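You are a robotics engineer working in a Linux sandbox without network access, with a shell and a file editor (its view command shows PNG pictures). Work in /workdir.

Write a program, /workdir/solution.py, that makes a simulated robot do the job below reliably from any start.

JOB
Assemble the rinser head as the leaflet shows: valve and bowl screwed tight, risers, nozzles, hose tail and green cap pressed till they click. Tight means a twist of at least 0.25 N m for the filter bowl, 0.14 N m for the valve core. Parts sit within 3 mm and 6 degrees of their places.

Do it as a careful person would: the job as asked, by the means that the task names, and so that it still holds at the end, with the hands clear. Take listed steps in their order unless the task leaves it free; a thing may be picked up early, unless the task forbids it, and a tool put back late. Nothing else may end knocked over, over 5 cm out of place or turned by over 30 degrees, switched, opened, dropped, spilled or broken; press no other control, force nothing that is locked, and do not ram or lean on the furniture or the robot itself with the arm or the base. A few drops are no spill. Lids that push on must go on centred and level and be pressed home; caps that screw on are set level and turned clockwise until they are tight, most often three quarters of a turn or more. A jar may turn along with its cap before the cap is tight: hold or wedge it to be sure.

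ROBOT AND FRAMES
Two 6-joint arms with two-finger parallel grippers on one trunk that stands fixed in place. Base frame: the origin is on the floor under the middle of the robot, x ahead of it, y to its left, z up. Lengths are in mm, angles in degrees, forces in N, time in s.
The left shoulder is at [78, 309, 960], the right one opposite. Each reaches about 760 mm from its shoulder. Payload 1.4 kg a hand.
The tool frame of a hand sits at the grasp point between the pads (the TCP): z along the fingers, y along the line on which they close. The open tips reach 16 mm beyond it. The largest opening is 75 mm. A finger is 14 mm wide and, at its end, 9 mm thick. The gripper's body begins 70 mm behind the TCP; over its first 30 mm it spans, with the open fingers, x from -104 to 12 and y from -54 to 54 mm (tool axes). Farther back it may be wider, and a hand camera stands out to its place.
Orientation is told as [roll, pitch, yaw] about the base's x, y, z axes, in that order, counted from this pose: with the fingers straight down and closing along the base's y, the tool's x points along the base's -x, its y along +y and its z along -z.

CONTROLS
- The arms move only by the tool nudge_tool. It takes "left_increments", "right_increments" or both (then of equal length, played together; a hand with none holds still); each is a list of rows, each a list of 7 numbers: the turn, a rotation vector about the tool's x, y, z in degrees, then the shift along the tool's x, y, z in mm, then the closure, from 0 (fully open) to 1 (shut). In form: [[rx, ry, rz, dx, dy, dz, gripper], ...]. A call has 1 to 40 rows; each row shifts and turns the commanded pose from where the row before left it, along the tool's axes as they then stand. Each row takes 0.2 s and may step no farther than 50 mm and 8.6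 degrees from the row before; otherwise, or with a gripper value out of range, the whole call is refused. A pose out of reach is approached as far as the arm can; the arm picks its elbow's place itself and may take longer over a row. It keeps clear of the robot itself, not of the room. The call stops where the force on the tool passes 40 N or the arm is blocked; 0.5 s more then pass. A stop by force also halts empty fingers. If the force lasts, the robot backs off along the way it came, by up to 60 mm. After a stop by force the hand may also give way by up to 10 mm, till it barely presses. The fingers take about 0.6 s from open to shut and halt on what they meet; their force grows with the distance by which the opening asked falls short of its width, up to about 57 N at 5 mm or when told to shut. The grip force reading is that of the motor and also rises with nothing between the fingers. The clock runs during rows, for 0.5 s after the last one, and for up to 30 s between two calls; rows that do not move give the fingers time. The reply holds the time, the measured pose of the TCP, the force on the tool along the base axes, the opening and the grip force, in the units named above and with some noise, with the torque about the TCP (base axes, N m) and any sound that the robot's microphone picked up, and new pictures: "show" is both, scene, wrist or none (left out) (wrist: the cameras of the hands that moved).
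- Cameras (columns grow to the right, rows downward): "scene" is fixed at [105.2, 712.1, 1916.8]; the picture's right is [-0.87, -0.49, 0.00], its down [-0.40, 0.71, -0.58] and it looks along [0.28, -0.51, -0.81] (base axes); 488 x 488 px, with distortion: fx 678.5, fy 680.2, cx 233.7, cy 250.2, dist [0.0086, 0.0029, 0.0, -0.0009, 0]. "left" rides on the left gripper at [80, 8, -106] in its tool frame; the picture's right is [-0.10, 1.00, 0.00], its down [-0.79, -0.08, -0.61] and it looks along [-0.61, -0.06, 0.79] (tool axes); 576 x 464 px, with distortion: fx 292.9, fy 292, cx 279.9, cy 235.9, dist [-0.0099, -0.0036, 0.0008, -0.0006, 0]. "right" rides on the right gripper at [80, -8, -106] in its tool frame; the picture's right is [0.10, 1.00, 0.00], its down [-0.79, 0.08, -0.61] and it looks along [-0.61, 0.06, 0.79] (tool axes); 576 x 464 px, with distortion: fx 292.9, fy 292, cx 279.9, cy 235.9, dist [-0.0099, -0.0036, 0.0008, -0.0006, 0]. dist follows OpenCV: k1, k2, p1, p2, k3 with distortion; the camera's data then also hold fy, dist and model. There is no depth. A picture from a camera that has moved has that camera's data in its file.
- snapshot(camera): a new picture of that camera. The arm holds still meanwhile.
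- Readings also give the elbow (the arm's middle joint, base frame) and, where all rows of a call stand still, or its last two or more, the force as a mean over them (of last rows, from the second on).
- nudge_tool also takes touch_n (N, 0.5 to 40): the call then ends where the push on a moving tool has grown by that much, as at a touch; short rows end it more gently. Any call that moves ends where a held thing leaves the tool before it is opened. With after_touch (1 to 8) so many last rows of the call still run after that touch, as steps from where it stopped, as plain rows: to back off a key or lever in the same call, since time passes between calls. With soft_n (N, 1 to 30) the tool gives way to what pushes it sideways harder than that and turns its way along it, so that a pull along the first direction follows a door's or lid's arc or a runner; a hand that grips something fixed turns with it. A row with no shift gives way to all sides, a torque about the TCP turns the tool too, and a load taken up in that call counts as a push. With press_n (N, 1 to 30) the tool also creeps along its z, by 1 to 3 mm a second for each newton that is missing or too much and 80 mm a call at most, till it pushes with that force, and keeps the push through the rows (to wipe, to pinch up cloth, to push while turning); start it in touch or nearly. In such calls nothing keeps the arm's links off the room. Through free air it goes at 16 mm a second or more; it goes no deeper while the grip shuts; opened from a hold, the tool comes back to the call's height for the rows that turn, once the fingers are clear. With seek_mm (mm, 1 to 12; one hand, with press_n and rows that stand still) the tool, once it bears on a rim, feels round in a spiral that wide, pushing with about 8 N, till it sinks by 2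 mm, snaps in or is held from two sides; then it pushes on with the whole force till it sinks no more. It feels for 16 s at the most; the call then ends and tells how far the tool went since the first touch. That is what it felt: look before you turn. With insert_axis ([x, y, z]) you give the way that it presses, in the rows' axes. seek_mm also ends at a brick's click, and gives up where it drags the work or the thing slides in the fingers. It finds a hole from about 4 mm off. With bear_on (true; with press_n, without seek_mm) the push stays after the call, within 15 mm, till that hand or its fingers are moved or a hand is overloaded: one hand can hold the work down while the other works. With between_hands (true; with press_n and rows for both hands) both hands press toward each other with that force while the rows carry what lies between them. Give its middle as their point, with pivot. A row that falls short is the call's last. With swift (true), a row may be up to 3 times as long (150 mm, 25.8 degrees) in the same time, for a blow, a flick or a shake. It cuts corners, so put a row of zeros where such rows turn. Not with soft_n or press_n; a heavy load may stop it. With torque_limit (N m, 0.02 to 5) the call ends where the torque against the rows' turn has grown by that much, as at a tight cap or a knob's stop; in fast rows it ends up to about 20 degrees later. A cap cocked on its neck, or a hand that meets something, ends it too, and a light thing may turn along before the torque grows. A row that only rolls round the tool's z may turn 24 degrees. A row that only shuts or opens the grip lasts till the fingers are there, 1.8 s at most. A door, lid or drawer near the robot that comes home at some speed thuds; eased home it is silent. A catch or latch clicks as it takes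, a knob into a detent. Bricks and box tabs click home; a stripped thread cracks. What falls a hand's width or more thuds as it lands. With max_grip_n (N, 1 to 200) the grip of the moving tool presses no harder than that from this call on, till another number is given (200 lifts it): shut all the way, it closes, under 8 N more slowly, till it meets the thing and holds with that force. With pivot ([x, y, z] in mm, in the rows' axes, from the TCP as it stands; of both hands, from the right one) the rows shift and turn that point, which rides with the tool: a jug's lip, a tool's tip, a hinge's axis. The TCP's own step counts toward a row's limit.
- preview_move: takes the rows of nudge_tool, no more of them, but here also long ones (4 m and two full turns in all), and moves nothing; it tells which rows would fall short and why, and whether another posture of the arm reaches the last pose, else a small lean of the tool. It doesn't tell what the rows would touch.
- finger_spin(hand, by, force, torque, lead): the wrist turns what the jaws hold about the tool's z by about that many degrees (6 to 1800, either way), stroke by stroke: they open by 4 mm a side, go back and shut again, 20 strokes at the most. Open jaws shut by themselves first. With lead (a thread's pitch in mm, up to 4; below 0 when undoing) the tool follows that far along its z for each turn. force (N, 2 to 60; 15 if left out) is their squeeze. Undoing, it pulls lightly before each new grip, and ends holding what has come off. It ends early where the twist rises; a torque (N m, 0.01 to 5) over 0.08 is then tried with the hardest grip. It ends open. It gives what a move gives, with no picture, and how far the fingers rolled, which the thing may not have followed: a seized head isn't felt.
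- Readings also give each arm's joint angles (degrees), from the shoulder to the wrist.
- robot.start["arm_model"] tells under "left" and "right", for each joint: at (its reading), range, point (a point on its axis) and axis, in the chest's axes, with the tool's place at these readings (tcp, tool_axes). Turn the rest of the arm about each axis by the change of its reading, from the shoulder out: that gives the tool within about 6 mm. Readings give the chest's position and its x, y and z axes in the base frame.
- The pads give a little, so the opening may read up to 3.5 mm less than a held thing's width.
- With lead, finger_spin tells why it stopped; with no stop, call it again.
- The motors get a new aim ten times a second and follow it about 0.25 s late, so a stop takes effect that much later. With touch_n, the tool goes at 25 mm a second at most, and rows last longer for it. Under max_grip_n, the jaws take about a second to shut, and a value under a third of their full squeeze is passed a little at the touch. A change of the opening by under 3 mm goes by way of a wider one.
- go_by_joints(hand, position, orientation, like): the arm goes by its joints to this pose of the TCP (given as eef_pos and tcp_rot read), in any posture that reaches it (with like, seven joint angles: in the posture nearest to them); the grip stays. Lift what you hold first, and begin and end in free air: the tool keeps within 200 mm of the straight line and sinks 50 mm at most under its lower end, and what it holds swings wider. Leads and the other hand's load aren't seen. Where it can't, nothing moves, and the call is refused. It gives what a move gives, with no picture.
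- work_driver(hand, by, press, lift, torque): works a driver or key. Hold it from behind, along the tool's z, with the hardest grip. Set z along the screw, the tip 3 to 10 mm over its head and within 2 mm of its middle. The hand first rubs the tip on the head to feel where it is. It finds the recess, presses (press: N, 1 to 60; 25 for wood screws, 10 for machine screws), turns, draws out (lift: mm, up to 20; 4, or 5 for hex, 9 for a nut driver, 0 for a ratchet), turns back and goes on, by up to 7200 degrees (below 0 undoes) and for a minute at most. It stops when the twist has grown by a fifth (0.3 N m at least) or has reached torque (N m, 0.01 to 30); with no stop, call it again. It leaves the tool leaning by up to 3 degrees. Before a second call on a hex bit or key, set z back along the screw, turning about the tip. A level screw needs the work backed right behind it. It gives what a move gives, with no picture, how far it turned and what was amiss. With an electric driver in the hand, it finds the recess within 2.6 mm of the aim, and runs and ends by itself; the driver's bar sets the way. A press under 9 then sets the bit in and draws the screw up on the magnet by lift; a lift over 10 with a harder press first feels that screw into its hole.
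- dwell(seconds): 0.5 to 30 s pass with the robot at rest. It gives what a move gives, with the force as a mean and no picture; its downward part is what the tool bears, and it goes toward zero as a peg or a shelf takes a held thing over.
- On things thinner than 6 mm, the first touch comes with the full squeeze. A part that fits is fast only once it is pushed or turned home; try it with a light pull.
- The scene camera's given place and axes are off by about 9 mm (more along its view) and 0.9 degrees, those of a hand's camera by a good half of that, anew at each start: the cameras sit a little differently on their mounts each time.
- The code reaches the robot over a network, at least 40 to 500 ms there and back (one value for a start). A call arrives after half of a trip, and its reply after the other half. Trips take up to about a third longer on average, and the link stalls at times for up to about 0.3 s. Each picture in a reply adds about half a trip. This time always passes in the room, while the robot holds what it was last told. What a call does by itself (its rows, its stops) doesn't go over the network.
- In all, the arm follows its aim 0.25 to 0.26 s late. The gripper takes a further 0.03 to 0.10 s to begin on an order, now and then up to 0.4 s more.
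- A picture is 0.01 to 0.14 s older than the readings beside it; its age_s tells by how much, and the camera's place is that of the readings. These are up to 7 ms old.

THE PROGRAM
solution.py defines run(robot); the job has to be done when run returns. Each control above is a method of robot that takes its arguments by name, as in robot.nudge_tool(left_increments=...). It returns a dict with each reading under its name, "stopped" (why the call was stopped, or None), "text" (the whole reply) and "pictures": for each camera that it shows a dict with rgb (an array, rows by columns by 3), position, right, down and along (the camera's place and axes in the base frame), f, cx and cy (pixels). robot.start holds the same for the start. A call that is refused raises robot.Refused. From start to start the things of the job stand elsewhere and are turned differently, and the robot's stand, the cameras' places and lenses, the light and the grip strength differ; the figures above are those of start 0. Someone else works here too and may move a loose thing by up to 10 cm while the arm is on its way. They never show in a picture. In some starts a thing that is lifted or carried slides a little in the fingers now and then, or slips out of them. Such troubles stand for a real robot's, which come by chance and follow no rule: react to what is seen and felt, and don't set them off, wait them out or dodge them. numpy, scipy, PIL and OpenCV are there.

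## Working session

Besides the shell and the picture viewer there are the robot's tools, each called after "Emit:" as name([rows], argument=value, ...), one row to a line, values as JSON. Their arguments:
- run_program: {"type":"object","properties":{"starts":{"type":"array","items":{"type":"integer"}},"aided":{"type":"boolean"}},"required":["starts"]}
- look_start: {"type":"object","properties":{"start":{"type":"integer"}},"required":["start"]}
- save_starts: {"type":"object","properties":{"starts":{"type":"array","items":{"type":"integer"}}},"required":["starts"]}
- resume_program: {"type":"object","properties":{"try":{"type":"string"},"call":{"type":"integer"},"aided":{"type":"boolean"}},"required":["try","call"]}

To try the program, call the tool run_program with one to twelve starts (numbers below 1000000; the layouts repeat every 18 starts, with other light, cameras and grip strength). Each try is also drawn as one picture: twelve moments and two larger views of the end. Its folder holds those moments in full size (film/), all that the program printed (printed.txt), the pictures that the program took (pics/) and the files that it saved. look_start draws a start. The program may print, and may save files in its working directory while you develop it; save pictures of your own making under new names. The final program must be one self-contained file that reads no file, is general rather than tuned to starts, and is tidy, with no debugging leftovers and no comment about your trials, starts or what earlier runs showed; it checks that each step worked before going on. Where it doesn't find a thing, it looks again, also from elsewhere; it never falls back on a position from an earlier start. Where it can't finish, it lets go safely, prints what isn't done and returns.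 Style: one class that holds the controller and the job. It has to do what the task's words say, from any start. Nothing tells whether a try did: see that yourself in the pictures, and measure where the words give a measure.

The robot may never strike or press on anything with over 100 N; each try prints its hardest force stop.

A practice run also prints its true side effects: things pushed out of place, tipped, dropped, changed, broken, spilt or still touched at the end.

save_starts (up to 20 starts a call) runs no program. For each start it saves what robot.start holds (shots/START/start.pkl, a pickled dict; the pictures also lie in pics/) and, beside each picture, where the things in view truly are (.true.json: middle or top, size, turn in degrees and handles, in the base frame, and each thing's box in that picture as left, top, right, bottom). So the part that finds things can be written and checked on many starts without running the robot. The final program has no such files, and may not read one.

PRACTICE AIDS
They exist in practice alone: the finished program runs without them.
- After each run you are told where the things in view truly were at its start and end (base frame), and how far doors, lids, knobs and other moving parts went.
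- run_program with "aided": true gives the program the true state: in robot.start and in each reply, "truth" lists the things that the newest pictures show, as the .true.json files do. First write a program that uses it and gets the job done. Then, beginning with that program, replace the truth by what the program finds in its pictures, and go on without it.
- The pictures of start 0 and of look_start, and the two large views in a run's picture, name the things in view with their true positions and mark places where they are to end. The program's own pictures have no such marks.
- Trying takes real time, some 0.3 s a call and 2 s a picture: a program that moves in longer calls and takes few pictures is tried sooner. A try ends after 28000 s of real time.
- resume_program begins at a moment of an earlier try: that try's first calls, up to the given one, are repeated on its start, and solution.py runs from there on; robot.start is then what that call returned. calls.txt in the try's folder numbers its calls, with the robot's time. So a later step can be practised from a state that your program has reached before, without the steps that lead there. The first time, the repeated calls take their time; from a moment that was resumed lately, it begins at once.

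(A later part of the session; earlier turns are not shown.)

```bash
cd /workdir && cat src/a_geometry.py src/a_palette.py src/b_shapes.py
```

```text
import itertools
import re
from types import SimpleNamespace as Record

import cv2
import numpy as np
from scipy.optimize import least_squares
from scipy.spatial.transform import Rotation

# ---------------------------------------------------------------- frames (4 x 4, mm and degrees)

X, Y, Z = np.eye(3)
HANDS = ("left", "right")
FINGERS_DOWN = np.diag([-1.0, 1.0, -1.0])
inv = np.linalg.inv
norm = np.linalg.norm


def unit(v):
    v = np.asarray(v, float)
    return v / np.maximum(norm(v, axis=-1, keepdims=True), 1e-9)


def frame(place=(0, 0, 0), axes=np.eye(3)):
    pose = np.eye(4)
    pose[:3, :3], pose[:3, 3] = axes, place
    return pose


def turn(vector):
    return frame(axes=cv2.Rodrigues(np.radians(np.array(vector, float)))[0])


def shift(x=0.0, y=0.0, z=0.0):
    return frame((x, y, z))


def twist(step):
    """The frame shifted by step[:3] and turned by the rotation vector step[3:]."""
    return frame(step[:3]) @ turn(step[3:])


def untwist(pose):
    return np.r_[pose[:3, 3], Rotation.from_matrix(pose[:3, :3]).as_rotvec(degrees=True)]


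def planar(x, y, z, yaw):
    return shift(x, y, z) @ turn(Z * yaw)


def apply(pose, points):
    return np.asarray(points, float) @ pose[:3, :3].T + pose[:3, 3]


def heading(v):
    return np.degrees(np.arctan2(v[1], v[0]))


def angle_between(a, b):
    return np.degrees(np.arccos(np.clip(unit(a) @ unit(b), -1, 1)))


def ring(count):
    a = np.arange(count) * 2 * np.pi / count
    return np.c_[np.cos(a), np.sin(a), np.zeros(count)]


# ---------------------------------------------------------------- the arms

SIDE = {"left": -1, "right": 1}
SHOULDER = {hand: np.array([60.0, -300.0 * SIDE[hand], 960.0]) for hand in HANDS}
UPPER_ARM, FOREARM, ELBOW_STEP, WRIST_LINK, SHOULDER_STEP = 264.0, 245.0, 60.0, 74.0, 20.0
WRIST_TO_TCP = np.array([44.4, 0.0, 166.2])
JOINT_LOW = np.array([-148.0, -88, 30, -88, 2, -118])
JOINT_HIGH = np.array([173.0, 118, 175, 88, 178, 118])
JOINT_LAG = np.array([0.25, 0.75, 0.55, 0.37, 0.43, 0.4])  # how far friction keeps a joint from its aim
BACKLASH = np.array([0.16, 0.06, 0.02, 0.01, 0.03, 0.05])
STIFFNESS = np.array([80, 80, 80, 10, 10, 10]) * 1000 * np.radians(1) ** 2  # N mm of work per square degree
JOINT_PLAY = np.array([0.1, 0.1, 0.05, 0.1, 0.18, 0.1])  # what is left unknown of a joint's angle


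def forward(hand, q):
    side = SIDE[hand]
    pitch = np.radians(np.cumsum(q[1:4]))
    sin, cos = np.sin(pitch), np.cos(pitch)
    out = SHOULDER_STEP + UPPER_ARM * sin[0] + FOREARM * sin[1] - ELBOW_STEP * cos[1] + WRIST_LINK * sin[2]
    up = UPPER_ARM * cos[0] + FOREARM * cos[1] + ELBOW_STEP * sin[1] + WRIST_LINK * cos[2]
    wrist = planar(*SHOULDER[hand], side * q[0]) @ shift(out, 0, up) @ turn(Y * sum(q[1:4]))
    return wrist @ turn(X * side * (q[4] - 90)) @ turn(Z * side * q[5]) @ frame(WRIST_TO_TCP)


def inverse(hand, pose):
    """Joint angles for one pose or a stack of poses; NaN where out of reach."""
    side, axes = SIDE[hand], pose[..., :3, :3]
    wrist = pose[..., :3, 3] - SHOULDER[hand] - axes @ WRIST_TO_TCP
    swing = np.arctan2(wrist[..., 1], wrist[..., 0])
    sin, cos = np.sin(swing)[..., None], np.cos(swing)[..., None]
    ahead = cos * axes[..., 0, :] + sin * axes[..., 1, :]
    aside = cos * axes[..., 1, :] - sin * axes[..., 0, :]
    pitch = np.arctan2(ahead[..., 2], axes[..., 2, 2]) % (2 * np.pi)
    out = np.hypot(wrist[..., 0], wrist[..., 1]) - SHOULDER_STEP - WRIST_LINK * np.sin(pitch)
    up = wrist[..., 2] - WRIST_LINK * np.cos(pitch)
    lower = np.hypot(FOREARM, ELBOW_STEP)
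    stretch = (out ** 2 + up ** 2 - UPPER_ARM ** 2 - lower ** 2) / (2 * UPPER_ARM * lower)
    bend = np.arccos(np.where(np.abs(stretch) <= 1, stretch, np.nan))
    shoulder = np.arctan2(out, up) - np.arctan2(lower * np.sin(bend), UPPER_ARM + lower * np.cos(bend))
    elbow = bend + np.arctan2(ELBOW_STEP, FOREARM)
    yaw = np.pi / 2 - side * np.arcsin(np.clip(aside[..., 2], -1, 1))
    roll = side * np.arctan2(aside[..., 0], aside[..., 1])
    return np.degrees(np.stack([side * swing, shoulder, elbow, pitch - shoulder - elbow, yaw, roll], -1))


def joint_margin(q):
    return np.nan_to_num(np.minimum(q - JOINT_LOW, JOINT_HIGH - q).min(-1), nan=-99.0)


def tool_pose(place, azimuth, lean=0.0, roll=0.0):
    """The fingers point down, their tips leaning toward the azimuth; the camera is behind them at roll 0."""
    return planar(*place, azimuth) @ turn(-Y * lean) @ frame(axes=FINGERS_DOWN) @ turn(Z * roll)


def slopes_of(function, count, step=0.01):
    """The value of a vector function at zero, and its derivatives there."""
    value = function(np.zeros(count))
    return value, np.stack([function(step * way) - value for way in np.eye(count)], 1) / step


def bent(q, lag):
    """The links' angles for the motors' angles q, which trail their aim by lag: sag under gravity, and backlash."""
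    r, sag = np.radians(q), np.zeros(np.shape(q))
    sag[..., 1], sag[..., 2] = 0.59 * np.sin(r[..., 1]) - 0.49, 0.44
    sag[..., 3] = 0.92 * np.sin(r[..., 1:4].sum(-1)) - 0.14 * np.cos(r[..., 5]) - 0.27
    sag[..., 4] = 0.61 * np.cos(r[..., 4]) + 0.17 * np.sin(r[..., 5])
    return q + sag - BACKLASH * np.tanh(2 * np.nan_to_num(lag) / JOINT_LAG)


def true_forward(hand, q, error):
    """The tool's pose for an arm whose error holds six joint offsets and a shift of its base."""
    return frame(error[6:9]) @ forward(hand, q + error[:6])


def error_prior(hand):
    """Information on an arm's error: it turns the tool by degrees, but shifts it by little."""
    q = inverse(hand, tool_pose(SHOULDER[hand] + [320, 0, -40], 0))
    slopes = slopes_of(lambda error: true_forward(hand, q, error)[:3, 3], 9)[1]
    return slopes.T @ slopes / 2.0 ** 2 + np.diag(np.array([0.7, 0.35, 0.25, 2.8, 2.5, 2.5, 14, 4, 1.2]) ** -2)


# Colours as bell curves over (log red/green, log blue/green, log brightness), each relative to the table cloth:
# name, weight, middle, and the upper triangle of the matrix that scales the curve to unit width.
PALETTE = [
    ("cloth", 0.22, (-0.027, -0.153, 0.152), (17.0, 12.1, 1.5, 5.5, 0.7, 1.3)),
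    ("cloth", 7.78, (0.002, 0.000, 0.001), (63.9, -16.9, 1.2, 57.1, 0.7, 8.1)),
    ("wood", 0.33, (0.140, -0.468, -0.031), (43.1, 15.3, 1.3, 10.3, -1.9, 2.8)),
    ("wood", 3.67, (0.089, -0.414, 0.629), (41.6, 20.0, 1.8, 19.9, -3.2, 7.1)),
    ("grey", 0.21, (-0.113, -0.049, -0.163), (42.7, 16.3, -0.5, 29.4, 0.0, 4.2)),
    ("grey", 1.79, (-0.129, -0.038, 0.551), (75.4, -1.9, 0.4, 77.9, -0.2, 8.9)),
    ("blue", 0.82, (-0.583, 0.396, 0.307), (19.0, 34.7, 3.0, 23.5, 2.6, 6.4)),
    ("blue", 0.18, (-0.379, 0.285, -0.016), (15.5, 17.4, 0.8, 8.9, 1.6, 2.4)),
    ("brass", 0.35, (0.262, -1.404, -0.506), (17.7, 3.2, -1.9, 3.2, -2.3, 3.4)),
    ("brass", 0.65, (0.155, -0.874, -0.224), (23.7, 4.7, 1.9, 3.8, -1.5, 2.1)),
    ("steel", 0.59, (-0.085, -0.102, 0.377), (57.2, 18.3, -0.2, 40.0, -1.4, 3.8)),
    ("steel", 0.41, (0.035, -0.228, 0.035), (46.2, 17.5, 2.6, 8.2, 2.5, 2.8)),
    ("black", 1.00, (-0.023, -0.106, -0.689), (23.3, 13.3, 0.2, 9.1, 1.6, 2.7)),
    ("white", 0.11, (-0.026, -0.164, 0.208), (34.4, 17.4, 1.2, 8.1, -0.4, 3.7)),
    ("white", 0.89, (-0.062, -0.128, 0.750), (59.3, 29.1, 1.0, 35.2, -2.3, 4.5)),
    ("yellow", 1.00, (0.075, -1.235, 0.336), (23.4, 1.7, 3.6, 3.7, -2.1, 3.3)),
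    ("red", 1.00, (0.659, -0.282, 0.119), (10.7, -13.2, 5.9, 14.8, -2.0, 5.8)),
    ("glass", 0.35, (-0.140, -0.095, -0.201), (17.5, 5.0, 1.4, 10.4, 0.0, 4.1)),
    ("glass", 0.65, (-0.211, 0.073, -0.575), (29.0, 17.3, 1.5, 15.2, -4.1, 4.5)),
    ("green", 1.00, (-0.803, -0.534, 0.122), (9.4, -14.8, 2.0, 18.3, -2.4, 4.5)),
    ("brown", 0.50, (0.252, -0.699, -0.499), (32.5, 7.5, 2.2, 5.5, -2.1, 2.0)),
    ("navy", 0.50, (-0.816, 0.552, -0.504), (10.6, 28.2, 1.6, 17.4, 3.6, 2.9)),
]
COLOUR = {name: index for index, name in enumerate(dict.fromkeys(row[0] for row in PALETTE))}

# ---------------------------------------------------------------- the shapes of things

TABLE = 740.0
BENCH = np.array([[322.0, -480.0], [700.0, 515.0]])  # the stretch of table that the arms work on


def block(colour, size, at):
    """A box whose underside has its middle at the given point."""
    half = np.array(size) / 2
    return Record(colour=colour, half=half, middle=at + half * Z, radii=None)


def drum(colour, low, high, radii, bore=0.0, at=(0.0, 0.0)):
    """An upright cylinder or cone, with a bore; with no height it is only a mark on a face."""
    radii = np.ones(2) * radii
    half = np.array([radii.max(), radii.max(), (high - low) / 2])
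    return Record(colour=colour, half=half, middle=np.r_[at, (low + high) / 2], radii=radii, bore=bore, round=False)


def hoop(colour, radius, cord):
    """A level ring of round cord."""
    return Record(**{**vars(drum(colour, 0, 2 * cord, radius + cord, radius - cord)), "round": True})


DECK = 24.6  # height of the manifold's top face
RISER_PORTS = ((-60.0, 46.0), (60.0, 46.0))
HOSE_PORT, VALVE_BOSS, NECK = (-90.0, -35.0), (-22.0, -35.0), (68.0, -35.0)
BAR_HOLES = (-75.0, -25.0, 25.0, 75.0)

SHAPES = {
    "manifold": [block("grey", (239.3, 149.5, 20.6), (0, 0, DECK - 20.6)),
                 *(drum("blue", DECK, DECK + 1.8, 12.4, 8.2, port) for port in RISER_PORTS),
                 drum("blue", DECK, DECK + 1.8, 10.35, 6.1, HOSE_PORT),
                 drum("brass", DECK, DECK + 6.3, 11.25, 7.4, VALVE_BOSS),
                 drum("grey", DECK, DECK + 11, 18.35, 15.7, NECK), drum("grey", DECK, DECK + 14.4, 5.45, 0, NECK)],
    "board": [block("wood", (299.5, 209.6, 9), (0, 0, 0)), block("wood", (290, 39.8, 16.6), (0, -78, 9)),
              block("wood", (9.5, 56, 7.5), (0, 0, 9)),
              *(drum("brown", 25.6, 25.6, r, 0, (50 * k - 125, -78)) for k, r in enumerate([5.7] * 4 + [6.6, 7.6]))],
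    "bar": [block("blue", (195.4, 25.4, 25.4), (0, 0, 0.3)), *(drum("navy", 26, 26, 5.35, 0, (x, 0)) for x in BAR_HOLES)],
    "riser": [drum("white", 0, 60, 8, 4.7)],
    "nozzle": [drum("yellow", 0, 8.2, 4.85), drum("yellow", 8.2, 18, 9.1), drum("yellow", 18, 25, (9.1, 5)),
               drum("black", 25, 25, 1.05)],
    "seal": [hoop("red", 21.7, 2.1)],
    "cartridge": [drum("blue", 0, 2.2, 14.8, 6.05), drum("white", 2.2, 57.8, 14.6), drum("blue", 57.8, 60, 14.8, 6.05)],
    "bowl": [drum("black", 0, 12, 24.9, 20), drum("glass", 12, 61.3, 23.7), drum("glass", 61.3, 64, (23.7, 21.2))],
    "core": [drum("steel", 0, 15, 6.85), drum("steel", 15, 28.9, 12.1), drum("steel", 28.9, 38.6, 4),
             drum("steel", 38.6, 40, (4, 3))],
    "cap": [drum("green", 0, 10, 8.6), drum("green", 10, 18, 17.3), drum("green", 18, 21, (17.3, 15))],
    "tail": [drum("brass", 0, 14, 5.9), drum("brass", 14, 26.6, 9.9), drum("brass", 26.6, 46, 5.7, 2.9)],
}
LANDMARKS = ("manifold", "board")
PARTS = {"bar": 1, "seal": 1, "cap": 1, "nozzle": 4, "cartridge": 1, "riser": 2, "bowl": 1, "tail": 1, "core": 1}
KEY_COLOUR = {"bar": "blue", "seal": "red", "cap": "green", "nozzle": "yellow", "cartridge": "white", "riser": "white",
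              "bowl": "glass", "tail": "brass", "core": "steel"}
TILTS = {"bar": (0,), "seal": (0,), "cap": (0, 49, 180), "nozzle": (0, 90, 122, 180), "cartridge": (0, 90),
         "riser": (0, 90), "bowl": (0, 90, 180), "tail": (0, 90), "core": (0, 71, 90, 126)}  # how each can rest
BOTH_WAYS_UP = ("riser", "cartridge", "seal")
LEAST_SCORE = {"core": 0.45, "bowl": 0.55, "tail": 0.7}  # these show their colour less plainly than the others
HEIGHT = {kind: max(s.middle[2] + s.half[2] for s in shape) for kind, shape in SHAPES.items()}
RADIUS = {kind: max(s.half[1] for s in shape) for kind, shape in SHAPES.items()}
SIZE = {kind: norm([max(s.half[0] for s in shape), RADIUS[kind] * (shape[0].radii is None), HEIGHT[kind] / 2]) + 1
        for kind, shape in SHAPES.items()}


def middle_of(thing):
    return apply(thing.pose, Z * HEIGHT[thing.kind] / 2)


def distance_to(shape, points):
    """Signed distance from points, given in the shape's own frame, to its surface."""
    nearest = np.full(points.shape[:-1], np.inf)
    for solid in shape:
        local = points - solid.middle
        if solid.radii is None:
            over = np.abs(local) - solid.half
        elif solid.half[2] > 0:
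            out = np.hypot(local[..., 0], local[..., 1])
            wall = out - np.interp(local[..., 2], [-solid.half[2], solid.half[2]], solid.radii)
            if solid.bore:
                wall = np.maximum(wall, solid.bore - out)
            over = np.stack([wall, np.abs(local[..., 2]) - solid.half[2]], -1)
            if solid.round:
                over = norm(over + solid.half[2], axis=-1, keepdims=True) - solid.half[2]
        else:
            continue
        nearest = np.minimum(nearest, norm(np.maximum(over, 0), axis=-1) + np.minimum(over.max(-1), 0))
    return nearest


def edges_of(solid, eye):
    """Yields runs of points on the edges of a solid as seen from the eye, their tangents, and the ways into it."""
    def line(a, b):
        count = int(np.clip(norm(b - a) / 2.5, 2, 24))
        points = a + (b - a) * (np.arange(count)[:, None] + 0.5) / count
        return points, np.tile(unit(b - a), (count, 1)), solid.middle - points

    if solid.radii is None:
        for axis, a, b in itertools.product(range(3), (-1, 1), (-1, 1)):
            if solid.half[axis] > 6:
                yield line(*[solid.middle + solid.half * np.roll([end, a, b], axis) for end in (-1, 1)])
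        return
    if solid.round:
        cord, tangents = solid.middle + ring(40) * (solid.bore + solid.half[2]), np.cross(Z, ring(40))
        for aside in np.multiply.outer((-1, 1), unit(np.cross(tangents, eye - cord))):
            yield cord + solid.half[2] * aside, tangents, -aside
        return
    ends = [solid.middle - Z * solid.half[2], solid.middle + Z * solid.half[2]]
    for end, radius in list(zip(ends, solid.radii))[:2 if solid.half[2] else 1]:
        for size in filter(None, (radius, solid.bore)):
            spokes = ring(int(np.clip(2.5 * size, 12, 40)))
            yield end + size * spokes, np.cross(Z, spokes), solid.middle - end - (2 * size - radius - solid.bore) * spokes
    local = eye - solid.middle
    if solid.half[2] > 2:
        slope = (solid.radii[1] - solid.radii[0]) / (2 * solid.half[2])
        grazing = (solid.radii.mean() + slope * local[2]) / max(norm(local[:2]), 1e-6)
        if abs(grazing) < 1:
            for sense in (-1, 1):
                spoke = turn(Z * (heading(local) + sense * np.degrees(np.arccos(grazing))))[:3, 0]
                yield line(ends[0] + spoke * solid.radii[0], ends[1] + spoke * solid.radii[1])


def hidden_by(shape, points, eye, steps=(0.8, 2, 3.5, 5.5, 8, 11, 15, 20, 26, 34, 45)):
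    rays = points[:, None] + unit(eye - points)[:, None] * np.array(steps)[:, None]
    return distance_to([solid for solid in shape if solid.colour != "glass"], rays).min(1) < -0.2


def outline(shape, eye):
    """The visible edges of a shape: points, tangents, the ways into their solid, and its colour."""
    runs = [(*run, np.full(len(run[0]), COLOUR[solid.colour])) for solid in shape for run in edges_of(solid, eye)]
    fields = [np.concatenate(field) for field in zip(*runs)]
    seen = ~hidden_by(shape, fields[0], eye)
    return [field[seen] for field in fields]


def skin_of(shape, count):
    """About so many points spread over a shape's surface, with normals scaled by area, and colours."""
    solids = [solid for solid in shape if solid.half[2] > 0]
    step = np.sqrt(sum(7 * solid.half @ np.roll(solid.half, 1) for solid in solids) / count)

    def spread(half):
        number = max(int(round(2 * half / step)), 1)
        return (np.arange(number) + 0.5) * 2 * half / number - half, 2 * half / number

    rows = []
    for solid in solids:
        patches = []
        if solid.radii is None:
            for axis, sense in itertools.product(range(3), (-1, 1)):
                depth, (us, du), (vs, dv) = solid.half[axis], *map(spread, np.roll(solid.half, -axis)[1:])
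                patches += [(np.roll([sense * depth, u, v], axis), np.roll(X, axis) * sense * du * dv)
                            for u in us for v in vs]
        else:
            heights, tall = spread(solid.half[2])
            taper = (solid.radii[0] - solid.radii[1]) / (2 * solid.half[2])
            bands = [(solid.radii.mean() - taper * z, z, tall, taper * tall) for z in heights]
            for sense, radius in zip((-1, 1), solid.radii):
                offsets, wide = spread((radius - solid.bore) / 2)
                bands += [((radius + solid.bore) / 2 + r, sense * solid.half[2], 0, sense * wide) for r in offsets]
            for radius, z, out, up in bands:
                spokes = ring(max(int(2 * np.pi * radius / step), 4))
                patches += [(s * radius + Z * z, (s * out + Z * up) * 2 * np.pi * radius / len(spokes)) for s in spokes]
        rows += [(solid.middle + point, normal, COLOUR[solid.colour]) for point, normal in patches]
    points, normals, colours = map(np.array, zip(*rows))
    outside = distance_to(shape, points + 0.3 * unit(normals)) > 0
    return Record(points=points[outside], normals=normals[outside], colours=colours[outside])


def hull_of(solid):
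    """The corners of a solid, a round one taken as a polygon."""
    if solid.radii is None:
        return solid.middle + solid.half * list(itertools.product((-1, 1), repeat=3))
    return np.vstack([solid.middle + Z * end * solid.half[2] + ring(24) * r for end, r in zip((-1, 1), solid.radii)])


def corners_of(shape):
    """Points along the edges of a shape, among them those that it can rest on."""
    return np.vstack([np.vstack([run[0] for run in edges_of(solid, solid.middle)]) if solid.radii is None
                      else hull_of(solid) for solid in shape if solid.half[2] > 0])


SKIN = {kind: skin_of(SHAPES[kind], 200) for kind in PARTS}
CORNERS = {kind: corners_of(SHAPES[kind]) for kind in PARTS}

# One finger at no opening, in the tool's frame: its outer edge nearest the camera, its inner edge farthest from it.
FINGER_OUTER = np.array([[6.8, 2.5, 13.9], [7.2, 7.1, -13.5], [8.5, 21.6, -52.0], [5.8, 23.7, -66.2]])
FINGER_INNER = np.array([[4.7, 0.0, 14.5], [-4.4, 0.0, 14.4], [-16.5, -0.2, 0.1], [-45.6, 1.6, -33.2]])


def finger_edges(gap):
    share = np.linspace(0.12, 0.88, 7)[:, None]
    points, tangents = [], []
    for side, corners in itertools.product((1, -1), (FINGER_OUTER, FINGER_INNER)):
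        corners = (corners + Y * gap / 2) * [1, side, 1]
        for a, b in zip(corners, corners[1:]):
            points.append(a + (b - a) * share)
            tangents.append(np.tile(unit(b - a), (len(share), 1)))
    for side in (1, -1):
        points.append([(FINGER_OUTER[0] * [1, 0.5, 1] + Y * gap / 2) * [1, side, 1]] * 2)
        tangents.append([Y] * 2)
    return np.vstack(points), np.vstack(tangents)
```

```bash
cd /workdir && cat src/c_grasps.py src/c_vision.py
```

```text
# ---------------------------------------------------------------- the hand's shape, and the ways to hold a part

FULL_GAP = 75.0
LEAST_SPARE = 4.0  # between an open finger and the part
PARK = {hand: tool_pose((270, -470 * SIDE[hand], 1000), 0) for hand in HANDS}


def box_points(low, high, step):
    """Points over the faces of a box."""
    spans = [np.linspace(a, b, int(np.ceil((b - a) / step)) + 1) for a, b in zip(low, high)]
    points = np.stack(np.meshgrid(*spans), -1).reshape(-1, 3)
    return points[((points == low) | (points == high)).any(1)]


def hand_points():
    """Points on the shut hand in the tool's frame: x, y, z, the room that each needs, and its finger's side."""
    rows = []
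    for z in (16, 9, 1, -8, -18, -30, -43, -57):
        back, thick = np.interp(-z, [-16, 0, 33, 70], [-6, -16, -46, -78]), np.interp(-z, [-16, 14, 52], [6, 10, 22])
        rows += [(x, side * y, z, np.interp(-z, [-16, 0, 30], [0, 1, 4]), side)
                 for x in np.linspace(back, 7, int((7 - back) / 11) + 2) for y in (0, thick) for side in (1, -1)]
    body = np.vstack([box_points((-104, -56, -100), (12, 56, -70), 15), box_points((66, -20, -124), (94, 20, -92), 16),
                      box_points((12, -12, -150), (70, 12, -110), 24), box_points((-90, -46, -215), (2, 46, -125), 46)])
    return np.vstack([rows, np.c_[body, np.tile([6, 0], (len(body), 1))]])


HAND = hand_points()


def hand_at(gap):
    return HAND[:, :3] + HAND[:, 4:] * Y * gap / 2


# Where a part is pinched: height on its axis, width there, and how much less good than the best place that is.
PINCHES = {"riser": ((46, 16, 0), (32, 16, 1)), "nozzle": ((13.5, 18, 0),), "cartridge": ((45, 30, 0), (30, 30, 1)),
           "bowl": ((46, 48, 0), (32, 48, 1)), "core": ((23, 25, 0),), "cap": ((14, 34, 0),),
           "tail": ((21, 20, 0), (36, 12, 2)), "seal": ((2, 48, 0),)}


def grasps_of(kind):
    """The ways to hold a part: the tool's pose in the part's frame, the width, a cost, and if it can be fitted so."""
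    grasps, body = [], HAND[HAND[:, 2] < -60, :3]

    def add(pose, width, cost, fits, depths):
        for depth in depths:
            tool = pose @ shift(z=-depth)
            if distance_to(SHAPES[kind], apply(tool, body)).min() > 8:
                grasps.append(Record(pose=tool, width=width, fits=fits, cost=cost + 0.08 * depth + max(depth - 11, 0)))

    if kind == "bar":
        for along, lean, tip in itertools.product(range(-75, 76, 25), range(-30, 51, 10), range(-28, 29, 7)):
            pose = shift(along, 0, 15) @ turn(X * tip) @ tool_pose((0, 0, 0), 0, lean)
            cost = abs(along) / 30 + (lean / 35) ** 2 + abs(tip) / 4
            add(pose, 26 + abs(tip) / 5, cost, tip == along == 0, (8, 12) if tip else (3, 8))
        return grasps
    depths = {"seal": (11, 14), "nozzle": (4, 8, 11, 12.5)}.get(kind, (3, 7, 11))
    for (height, width, cost), lean in itertools.product(PINCHES[kind], np.arange(-180, 180, 7.5)):
        steep = min(abs(lean), 180 - abs(lean)) if kind == "seal" else 0
        add(tool_pose((0, 0, height), 0, lean), width, cost + (steep / 20) ** 2, True, depths)
    if kind not in ("seal", "cap"):
        add(shift(z=HEIGHT[kind] / 2) @ turn(X * 90), HEIGHT[kind], 3, False, (3, 7, 11))
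    return grasps


GRASPS = {kind: grasps_of(kind) for kind in PARTS}


def any_pinches(part):
    """Ways to take a part from above just as it lies, good only for moving it."""
    grasps, middle = [], middle_of(part)
    for azimuth, lean, depth in itertools.product(range(0, 360, 15), range(-30, 46, 15), (7, 11)):
        tool = inv(part.pose) @ tool_pose(middle, azimuth, lean)
        across = apply(inv(tool), CORNERS[part.kind])[:, 1]
        if np.ptp(across) < FULL_GAP - 10:
            grasps.append(Record(pose=tool @ shift(0, (across.min() + across.max()) / 2, -depth), width=np.ptp(across),
                                 fits=False, cost=np.ptp(across) / 5 + 0.08 * depth))
    return grasps


def spins_of(kind, pose):
    """The part's pose, turned about its own axis in every way that looks the same."""
    if kind == "bar":
        return np.array([pose, pose @ turn(Z * 180)])
    level = np.degrees(np.arctan2(pose[2, 1], pose[2, 0])) if abs(pose[2, 2]) < 0.99 else -heading(pose[:, 0])
    return np.array([pose @ turn(Z * (level + spin)) for spin in range(0, 360, 10)])



def seat(kind, at, foot, mouth, manner, slack=0.0):
    """Where a part goes on the manifold: the heights over the deck of its foot there, and of what it enters.

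    The fingers may let go of it by the slack short of that.
    """
    return Record(kind=kind, place=np.array([*at, DECK + foot]), mouth=DECK + mouth, manner=manner, slack=slack)


LEAFLET = (*(seat("riser", port, -12.6, 1.8, "click") for port in RISER_PORTS),
           seat("bar", (0, 46), 35.4, 47.4, "rest"),
           *(seat("nozzle", (x, 46), 53.4, 61.4, "click", 1.5) for x in sorted(BAR_HOLES, key=abs)),
           seat("seal", NECK, 0, 11, "rest", 5),
           seat("cartridge", NECK, -0.6, 14.4, "rest"),
           seat("bowl", NECK, 7.4, 11, "screw"),
           seat("core", VALVE_BOSS, -4.6, 6.3, "screw"),
           seat("cap", VALVE_BOSS, 21.5, 31, "click"),
           seat("tail", HOSE_PORT, -11.6, 1.8, "click"))

# Where the left hand's camera looks from at first (x, y, z, azimuth, lean); the right one mirrors it.
SURVEY = ((330, 430, 1000, 0, 0), (500, 440, 990, 10, 22), (440, 430, 960, -80, -10), (430, 230, 960, -75, -5),
          (500, 170, 990, -20, 25), (340, 150, 1000, -15, 0), (430, 150, 960, 65, 0))

RELIEF_CORNER, RELIEF_CELL, RELIEF_RINGS = np.array([100.0, -700.0]), 2.0, (0, 4, 8, 16)


def heights_on(relief, points):
    """Heights under points, each the greatest within one of the rings; far below where nothing is known."""
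    return sample(relief, (points[..., :2] - RELIEF_CORNER) / RELIEF_CELL, cv2.INTER_NEAREST)


def room_on(relief, poses, points, needs):
    """For each pose, by how much points that ride with it clear the relief, beyond what they need."""
    placed = points.astype(np.float32) @ np.swapaxes(poses[:, :3, :3], 1, 2).astype(np.float32) + poses[:, None, :3, 3]
    over = placed[..., 2:] - heights_on(relief, placed)
    return (np.maximum(over, np.float32([-99, 1.5, 5, 10])).min(-1) - needs).min(-1)


def sounds_in(text):
    return [sound.strip() for line in re.findall(r"heard: (.*)", text) for sound in line.split(",")]


class Setback(Exception):
    """A step went otherwise than meant; the job looks again and tries anew."""


# ---------------------------------------------------------------- pictures

def project(view, points):
    """Pixels of points given in the camera's frame."""
    depth = np.maximum(points[..., 2], 1.0)
    x, y = points[..., 0] / depth, points[..., 1] / depth
    k1, k2, p1, p2, k3 = view.dist
    r2 = np.minimum(x * x + y * y, 3.0)
    scale = 1 + r2 * (k1 + r2 * (k2 + r2 * k3))
    u = x * scale + 2 * p1 * x * y + p2 * (r2 + 2 * x * x)
    v = y * scale + 2 * p2 * x * y + p1 * (r2 + 2 * y * y)
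    return np.stack([u, v], -1) * view.focal + view.centre


def pixels_of(view, points):
    return project(view, apply(inv(view.eye), points))


def sample(image, pixels, how=cv2.INTER_LINEAR):
    """The image's values at an array of pixels; zero outside it."""
    flat = np.clip(pixels.reshape(-1, 2), -9, 9999).astype(np.float32)
    grid = np.resize(flat, (len(flat) // 1024 + 1, min(len(flat) + 1, 1024), 2))
    values = cv2.remap(image, grid, None, how).reshape(-1, *image.shape[2:])
    return values[:len(flat)].reshape(pixels.shape[:-1] + image.shape[2:]).astype(np.float32)


def is_clear(view, pixels):
    return sample(view.clear, pixels, cv2.INTER_NEAREST) > 0


def share_of(view, colour, pixels):
    return sample(view.colours[colour], pixels) / 255


def clear_of_gripper(view, mount, margin=7):
    """1 where the picture shows the room, 0 where it shows the hand."""
    mask = np.zeros(view.rgb.shape[:2], np.uint8)
    mask[3:-3, 3:-3] = 1
    for side in (1, -1):
        corners = (np.vstack([FINGER_OUTER, FINGER_INNER[::-1]]) + Y * view.gap / 2) * [1, side, 1]
        polygon = np.round(project(view, apply(inv(mount), corners))).astype(np.int32)
        cv2.fillPoly(mask, [polygon], 0)
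        cv2.polylines(mask, [polygon], True, 0, 2 * margin)
    mask[int(project(view, apply(inv(mount), FINGER_OUTER[2]))[1]):] = 0
    return mask


def over_bench(view):
    """1 where the picture shows the bench or something with the bench behind it."""
    rows, columns = np.mgrid[:view.rgb.shape[0], :view.rgb.shape[1]].astype(np.float32)
    rays = np.dstack([(columns - view.centre[0]) / view.focal[0], (rows - view.centre[1]) / view.focal[1],
                      np.ones_like(rows)]) @ view.eye[:3, :3].T
    hits = view.eye[:2, 3] + rays[..., :2] * (view.eye[2, 3] - TABLE) / np.maximum(-rays[..., 2:], 1e-3)
    return view.clear * ((hits > BENCH[0]) & (hits < BENCH[1])).all(-1).astype(np.uint8)


def cloth_colour(view):
    """Log colour of the table cloth, which tells the picture's exposure and cast; None if too little shows."""
    xs, ys = (np.arange(low, high, 6.0) for low, high in BENCH.T)
    pixels = pixels_of(view, np.stack(np.meshgrid(xs, ys, TABLE), -1).reshape(-1, 3))
    logs = np.log(sample(view.rgb, pixels[is_clear(view, pixels)]) + 4)
    if len(logs) < 60:
        return None
    logs = logs[logs[:, 1] < logs[:, [0, 2]].mean(1)]
    if len(logs) < 30:
        return None
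    centre = np.median(logs[logs.sum(1) <= np.median(logs.sum(1))], 0)
    for _ in range(4):
        weight = np.exp(-((logs - centre) ** 2).sum(1) / 0.2)
        centre = weight @ logs / weight.sum()
    return centre


def colour_features(rgb, cloth):
    red, green, blue = np.moveaxis(np.log(rgb + np.float32(4)) - cloth, -1, 0)
    return np.stack([red - green, blue - green, (red + green + blue) / 3], -1).astype(np.float32)


LOOKS_LIKE = {("white", "steel"): 0.35, ("steel", "white"): 0.3, ("glass", "black"): 0.7, ("black", "glass"): 0.45,
              ("blue", "navy"): 0.8, ("brass", "brown"): 0.4, ("yellow", "brass"): 0.4}


def colour_shares(rgb, cloth):
    """For each named colour, a picture of how likely each pixel shows it, from 0 to 255."""
    features = colour_features(rgb, cloth)
    likelihood = np.zeros((len(COLOUR),) + rgb.shape[:2], np.float32)
    for name, weight, mean, (a, b, c, d, e, f) in PALETTE:
        whiten = np.float32([[a, b, c], [0, d, e], [0, 0, f]])
        apart = cv2.transform(features, np.c_[whiten, -whiten @ mean].astype(np.float32))
        likelihood[COLOUR[name]] += weight * a * d * f / (1 + cv2.transform(apart * apart, np.ones((1, 3))) / 9) ** 6
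    shares = likelihood / (likelihood.sum(0) + 1e-3)
    for (name, other), part in LOOKS_LIKE.items():
        shares[COLOUR[name]] += part * likelihood[COLOUR[other]] / (likelihood.sum(0) + 1e-3)
    shares[COLOUR["white"], rgb.min(-1) > 225] = 1
    return (255 * np.minimum(shares, 1)).astype(np.uint8)


def normals_of(view, pose, points, tangents):
    """Pixels of edge points on a body at that pose in the camera's frame, and the edges' normals there."""
    pixels = project(view, apply(pose, points))
    along = unit(project(view, apply(pose, points + 0.05 * tangents)) - pixels)
    return pixels, along[:, ::-1] * [-1, 1]


def strongest(response, offsets, reach):
    """Offset and height of the best peak in each row, with a liking for near ones."""
    index = np.clip((response / (1 + (offsets / reach) ** 2 / 2)).argmax(1), 1, len(offsets) - 2)
    before, peak, after = (response[np.arange(len(index)), index + k] for k in (-1, 0, 1))
    fraction = np.clip(0.5 * (before - after) / np.minimum(before - 2 * peak + after, -1e-6), -1, 1)
    offset = offsets[index] + fraction * (offsets[1] - offsets[0])
    return offset, peak * (np.abs(offset) < reach)


def contrast_edges(view, pixels, normals, reach):
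    """How far along each normal the picture's sharpest step lies, and a weight from 0 to 1."""
    offsets = np.arange(-reach - 1.5, reach + 1.6, 0.5)
    lines = pixels[:, None] + offsets[:, None] * normals[:, None]
    aside = 0.8 * normals[:, None, ::-1] * [-1, 1]
    colours = sum(sample(view.rgb, lines + k * aside, cv2.INTER_CUBIC) for k in (-1, 0, 1)) / 3
    offset, step = strongest(norm(colours[:, 2:] - colours[:, :-2], axis=-1), offsets[1:-1], reach)
    return offset, np.clip((step - 4) / (0.1 * colours.mean((1, 2)) + 6), 0, 1)


def colour_edges(view, pixels, outward, colours, reach):
    """How far along each normal the expected colour ends, and a weight from 0 to 1."""
    offsets = np.arange(-reach - 4, reach + 4.1)
    share = np.zeros((len(pixels), len(offsets)))
    for colour in np.unique(colours):
        mine = colours == colour
        share[mine] = share_of(view, colour, pixels[mine, None] + offsets[:, None] * outward[mine, None])
    total = np.cumsum(share, 1)
    step = (total[:, 2:-4] - total[:, :-6] + share[:, :-6] - total[:, 6:] + total[:, 3:-3]) / 3
    offset, step = strongest(step, offsets[3:-3], reach)
    return offset, np.clip(2 * step - 0.4, 0, 1)


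def fit_shape(shape, views, pose_of, doubt, reaches, screens=()):
    """Fits a shape to the edges in the views.

    pose_of(x) is its pose for the parameters x, whose doubt is a covariance or a list of spreads. Each reach,
    in pixels, is one round of looking for edges. Screens are other things that may hide it. Where there are
    several views, each may slip a little. The result holds the pose, the parameters with their information
    matrix, and how many edge points were looked for and how many matched.
    """
    count = len(doubt)
    prior = np.eye(count + 2 * len(views)) * (0.5 if len(views) > 1 else 1e4)
    prior[:count, :count] = inv(doubt if np.ndim(doubt) == 2 else np.diag(np.square(doubt)))
    x, information, matched, sought = np.zeros(len(prior)), prior, 0, 0
    for reach in reaches:
        pose, moves = slopes_of(lambda change: pose_of(x[:count] + change).ravel(), count)
        pose, rows = pose.reshape(4, 4), []
        for index, view in enumerate(views):
            to_camera, slip = inv(view.eye), slice(count + 2 * index, count + 2 * index + 2)
            points, tangents, inward, colours = outline(shape, apply(inv(pose), view.eye[:3, 3]))
            pixels, normals = normals_of(view, to_camera @ pose, points, tangents)
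            keep = is_clear(view, pixels) & ~screened(screens, apply(pose, points), view)
            if keep.sum() < 4:
                continue
            points, inward, colours, pixels, normals = (a[keep] for a in (points, inward, colours, pixels, normals))
            inside = project(view, apply(to_camera @ pose, points + 0.05 * inward)) - pixels
            normals = normals * np.where((inside * normals).sum(1) > 0, -1, 1)[:, None]
            if reach > 3:
                offset, weight = colour_edges(view, pixels + x[slip], normals, colours, reach)
            else:
                offset, weight = contrast_edges(view, pixels + x[slip], normals, reach)
            slopes = np.zeros((len(points), len(x)))
            for k in range(count):
                moved = project(view, apply(to_camera @ (pose + 0.01 * moves[:, k].reshape(4, 4)), points))
                slopes[:, k] = ((moved - pixels) * normals).sum(1) / 0.01
            slopes[:, slip] = normals
            rows.append((slopes, offset, weight))
        if not rows:
            break
        slopes, offsets, weights = map(np.concatenate, zip(*rows))
        change = np.zeros(len(x))
        for scale in (reach, reach / 2, reach / 3, reach / 4, reach / 4):
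            trust = weights / (1 + ((slopes @ change - offsets) / scale) ** 2) / max(reach / 2, 0.8) ** 2
            information = slopes.T @ (slopes * trust[:, None]) + prior
            change = np.linalg.solve(information, slopes.T @ (trust * offsets) - prior @ x)
        x = x + change
        matched, sought = (weights * (np.abs(slopes @ change - offsets) < 0.8)).sum(), len(offsets)
    return Record(pose=pose_of(x[:count]), x=x[:count], doubt=inv(information)[:count, :count],
                  matched=matched, sought=sought, quality=matched / max(sought, 10))


def screened(things, points, view):
    """Which of the points one of the things hides from the view."""
    hidden, eye = np.zeros(len(points), bool), view.eye[:3, 3]
    rays = unit(eye - points)
    for thing in things:
        offset = middle_of(thing) - points
        along = np.maximum((offset * rays).sum(1), 0)
        near = ~hidden & (norm(offset - along[:, None] * rays, axis=1) < SIZE[thing.kind])
        if near.any():
            local = inv(thing.pose)
            steps = np.maximum(along[near, None] + np.arange(-SIZE[thing.kind], SIZE[thing.kind], 4), 2)
            probes = apply(local, points[near, None] + rays[near, None] * steps[..., None])
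            hidden[near] = distance_to(SHAPES[thing.kind], probes).min(1) < 0.5
    return hidden


def colour_match(kind, poses, views, screens=()):
    """How well the views' colours suit a part at each of the poses, which differ in their place only.

    Returns the net area that matches, in square mm a view, and the area that shows.
    """
    skin, net, area = SKIN[kind], np.zeros(len(poses)), 0.0
    pose = poses[len(poses) // 2]
    for view in views:
        eye = apply(inv(pose), view.eye[:3, 3])
        facing = (skin.normals * unit(eye - skin.points)).sum(1)
        shown = np.flatnonzero(facing > 0)
        shown = shown[~hidden_by(SHAPES[kind], skin.points[shown], eye, (2, 6, 12, 22))]
        shown = shown[~screened(screens, apply(pose, skin.points[shown]), view)]
        pixels = pixels_of(view, skin.points[shown] @ pose[:3, :3].T + poses[:, None, :3, 3])
        share = np.zeros(pixels.shape[:2])
        for colour in np.unique(skin.colours[shown]):
            mine = skin.colours[shown] == colour
            share[:, mine] = share_of(view, colour, pixels[:, mine])
        weight = sample(view.bench, pixels, cv2.INTER_NEAREST) * facing[shown]
        net += ((np.minimum(1.4 * share, 1) - 0.45) * weight).sum(1) / 0.55 / len(views)
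        area += weight[len(poses) // 2].sum() / len(views)
    return net, area


def silhouette(kind, pose, view, corner, size, zoom=4):
    """How much of each pixel in a window of the view a part covers."""
    mask = np.zeros((size * zoom,) * 2, np.uint8)
    for solid in (s for s in SHAPES[kind] if s.half[2] > 0):
        pixels = (pixels_of(view, apply(pose, hull_of(solid))) - corner + 0.5) * zoom - 0.5
        cv2.fillConvexPoly(mask, cv2.convexHull(np.round(np.clip(pixels, -2e3, 4e3) * 8).astype(np.int32)), 255, shift=3)
    return cv2.resize(mask, (size, size), interpolation=cv2.INTER_AREA) / 255


def colour_spill(kind, pose, views):
    """How much of a narrow band round a part's outline shows the part's colour, from 0 to 1."""
    spilt, band = 0.0, 1.0
    for view in views:
        middle = apply(pose, Z * HEIGHT[kind] / 2)
        scale = view.focal[0] / max(apply(inv(view.eye), middle)[2], 60)
        half = int(1.4 * scale * (SIZE[kind] + 6))
        corner = np.round(pixels_of(view, middle)) - half
        outside = silhouette(kind, pose, view, corner, 2 * half) < 0.2
        near = outside & (cv2.distanceTransform(outside.astype(np.uint8), cv2.DIST_L2, 3) < 1 + 3 * scale)
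        pixels = corner + np.argwhere(near)[:, ::-1]
        weight = sample(view.bench, pixels, cv2.INTER_NEAREST)
        spilt, band = spilt + weight @ share_of(view, COLOUR[KEY_COLOUR[kind]], pixels), band + weight.sum()
    return spilt / band


def jet_shown(pose, views):
    """Whether a nozzle's dark hole shows where it should: up to 0.7 if it does, down to -0.3 if not."""
    total = 0.0
    for view in views:
        top = pose @ shift(z=HEIGHT["nozzle"])
        hole = pixels_of(view, apply(top, np.vstack([ring(8) * radius for radius in (0, 0.7, 1.4)])))
        if angle_between(view.eye[:3, 3] - top[:3, 3], top[:3, 2]) < 65 and is_clear(view, hole).all():
            face = np.median(sample(view.rgb, pixels_of(view, apply(top, 3.2 * ring(12))))[:, :2].sum(1))
            darkness = 1 - sample(view.rgb, hole)[:, :2].sum(1).min() / max(face, 1)
            total += np.clip(darkness * norm(view.eye[:3, 3] - top[:3, 3]) / 65, 0, 1) - 0.3
    return total / len(views)


def fit_mount(views, mount):
    """Where the camera truly sits on the hand, from the edges of the fingers; with its information matrix."""
    gradients = []
    for view in views:
        smooth = cv2.GaussianBlur(np.sqrt(view.rgb, dtype=np.float32).mean(-1), (0, 0), 1.2)
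        gradients.append(np.dstack([cv2.Sobel(smooth, cv2.CV_32F, 1, 0), cv2.Sobel(smooth, cv2.CV_32F, 0, 1)]))
    first = views[0]
    points, tangents = finger_edges(np.mean([view.gap for view in views]))
    normals = normals_of(first, inv(mount), points, tangents)[1]
    best = np.zeros(3)
    for step, count in ((1.5, 8), (0.5, 3)):
        tries = best + step * np.array(list(itertools.product(range(-count, count + 1), repeat=3)))
        pixels = project(first, apply(inv(mount), points) - tries[:, None])
        score = sum(np.minimum(np.abs((sample(g, pixels) * normals).sum(-1)), 1.5).sum(1) for g in gradients)
        best = tries[score.argmax()]
    x, spread = np.r_[best, 0, 0, 0], np.array([4, 4, 4, 0.3, 0.3, 0.3])
    for reach in (3, 2, 2, 1.5):
        pixels = project(first, apply(inv(mount @ twist(x)), points))
        offsets, weights = np.stack([contrast_edges(view, pixels, normals, reach) for view in views], 1)
        edges = pixels + offsets[..., None] * normals
        weights = np.sqrt(weights * (pixels[:, 1] < 330) / len(views))

        def misses(values):
            miss = ((project(first, apply(inv(mount @ twist(values)), points)) - edges) * normals).sum(-1)
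            return np.r_[(weights * miss / np.hypot(0.5, miss * 2 / reach)).ravel(), values / spread]

        fit = least_squares(misses, x)
        x = fit.x
    return x, fit.jac.T @ fit.jac


def plan_view(view, colour, height, cell):
    """A colour's share, and where the view tells it, laid out on a level plane over the bench."""
    xs, ys = (np.arange(low - 40, high + 40, cell) for low, high in BENCH.T)
    grid = np.stack(np.meshgrid(xs, ys, height), -1)[:, :, 0]
    pixels = pixels_of(view, grid)
    clear = is_clear(view, pixels)
    return grid, share_of(view, COLOUR[colour], pixels) * clear, clear


def search_flat(kind, view, near=None, cell=4.0):
    """The level poses of a large flat thing that suit the view best, near a given pose or anywhere."""
    shape = SHAPES[kind]
    top = shape[0].middle[2] + shape[0].half[2]
    planes = {}
    for colour in {solid.colour for solid in shape}:
        grid, share, clear = plan_view(view, colour, TABLE + top, cell)
        planes[colour] = (share - 0.5 * clear if colour == shape[0].colour else share).astype(np.float32)
    half = int(norm(shape[0].half[:2]) / cell) + 3
    span = np.arange(-half, half + 1) * cell
    patch = np.stack(np.meshgrid(span, span, 0.0), -1)[:, :, 0]
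    yaws = np.arange(0, 360, 4) if near is None else heading(near[:, 0]) + np.arange(-9, 10, 3)
    allowed = True if near is None else norm(grid[..., :2] - near[:2, 3], axis=-1) < 50
    best, found = 0.2 if near is not None else 0.4, []
    for yaw in yaws:
        local, score = apply(turn(-Z * yaw), patch), 0
        for colour, plane in planes.items():
            if colour == shape[0].colour:
                kernel = (np.abs(local[..., :2]) < shape[0].half[:2]).all(-1)
            else:
                kernel = sum(3 * np.exp(-norm(local[..., :2] - s.middle[:2], axis=-1) ** 2 / 500)
                             for s in shape if s.colour == colour)
            score = score + cv2.filter2D(plane, -1, kernel.astype(np.float32), borderType=cv2.BORDER_CONSTANT)
        score = score * allowed / (2 * shape[0].half[0] * shape[0].half[1] / cell ** 2)
        if score.max() > best:
            best, found = score.max(), [planar(*grid.reshape(-1, 3)[score.argmax(), :2], TABLE, yaw)]
    return found if near is not None else found + [pose @ turn(Z * 180) for pose in found]


def marks_shown(kind, view, pose):
    """How many of a landmark's ports or holes lie in the clear part of the view."""
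    return is_clear(view, pixels_of(view, apply(pose, [solid.middle for solid in SHAPES[kind][1:]]))).sum()
```

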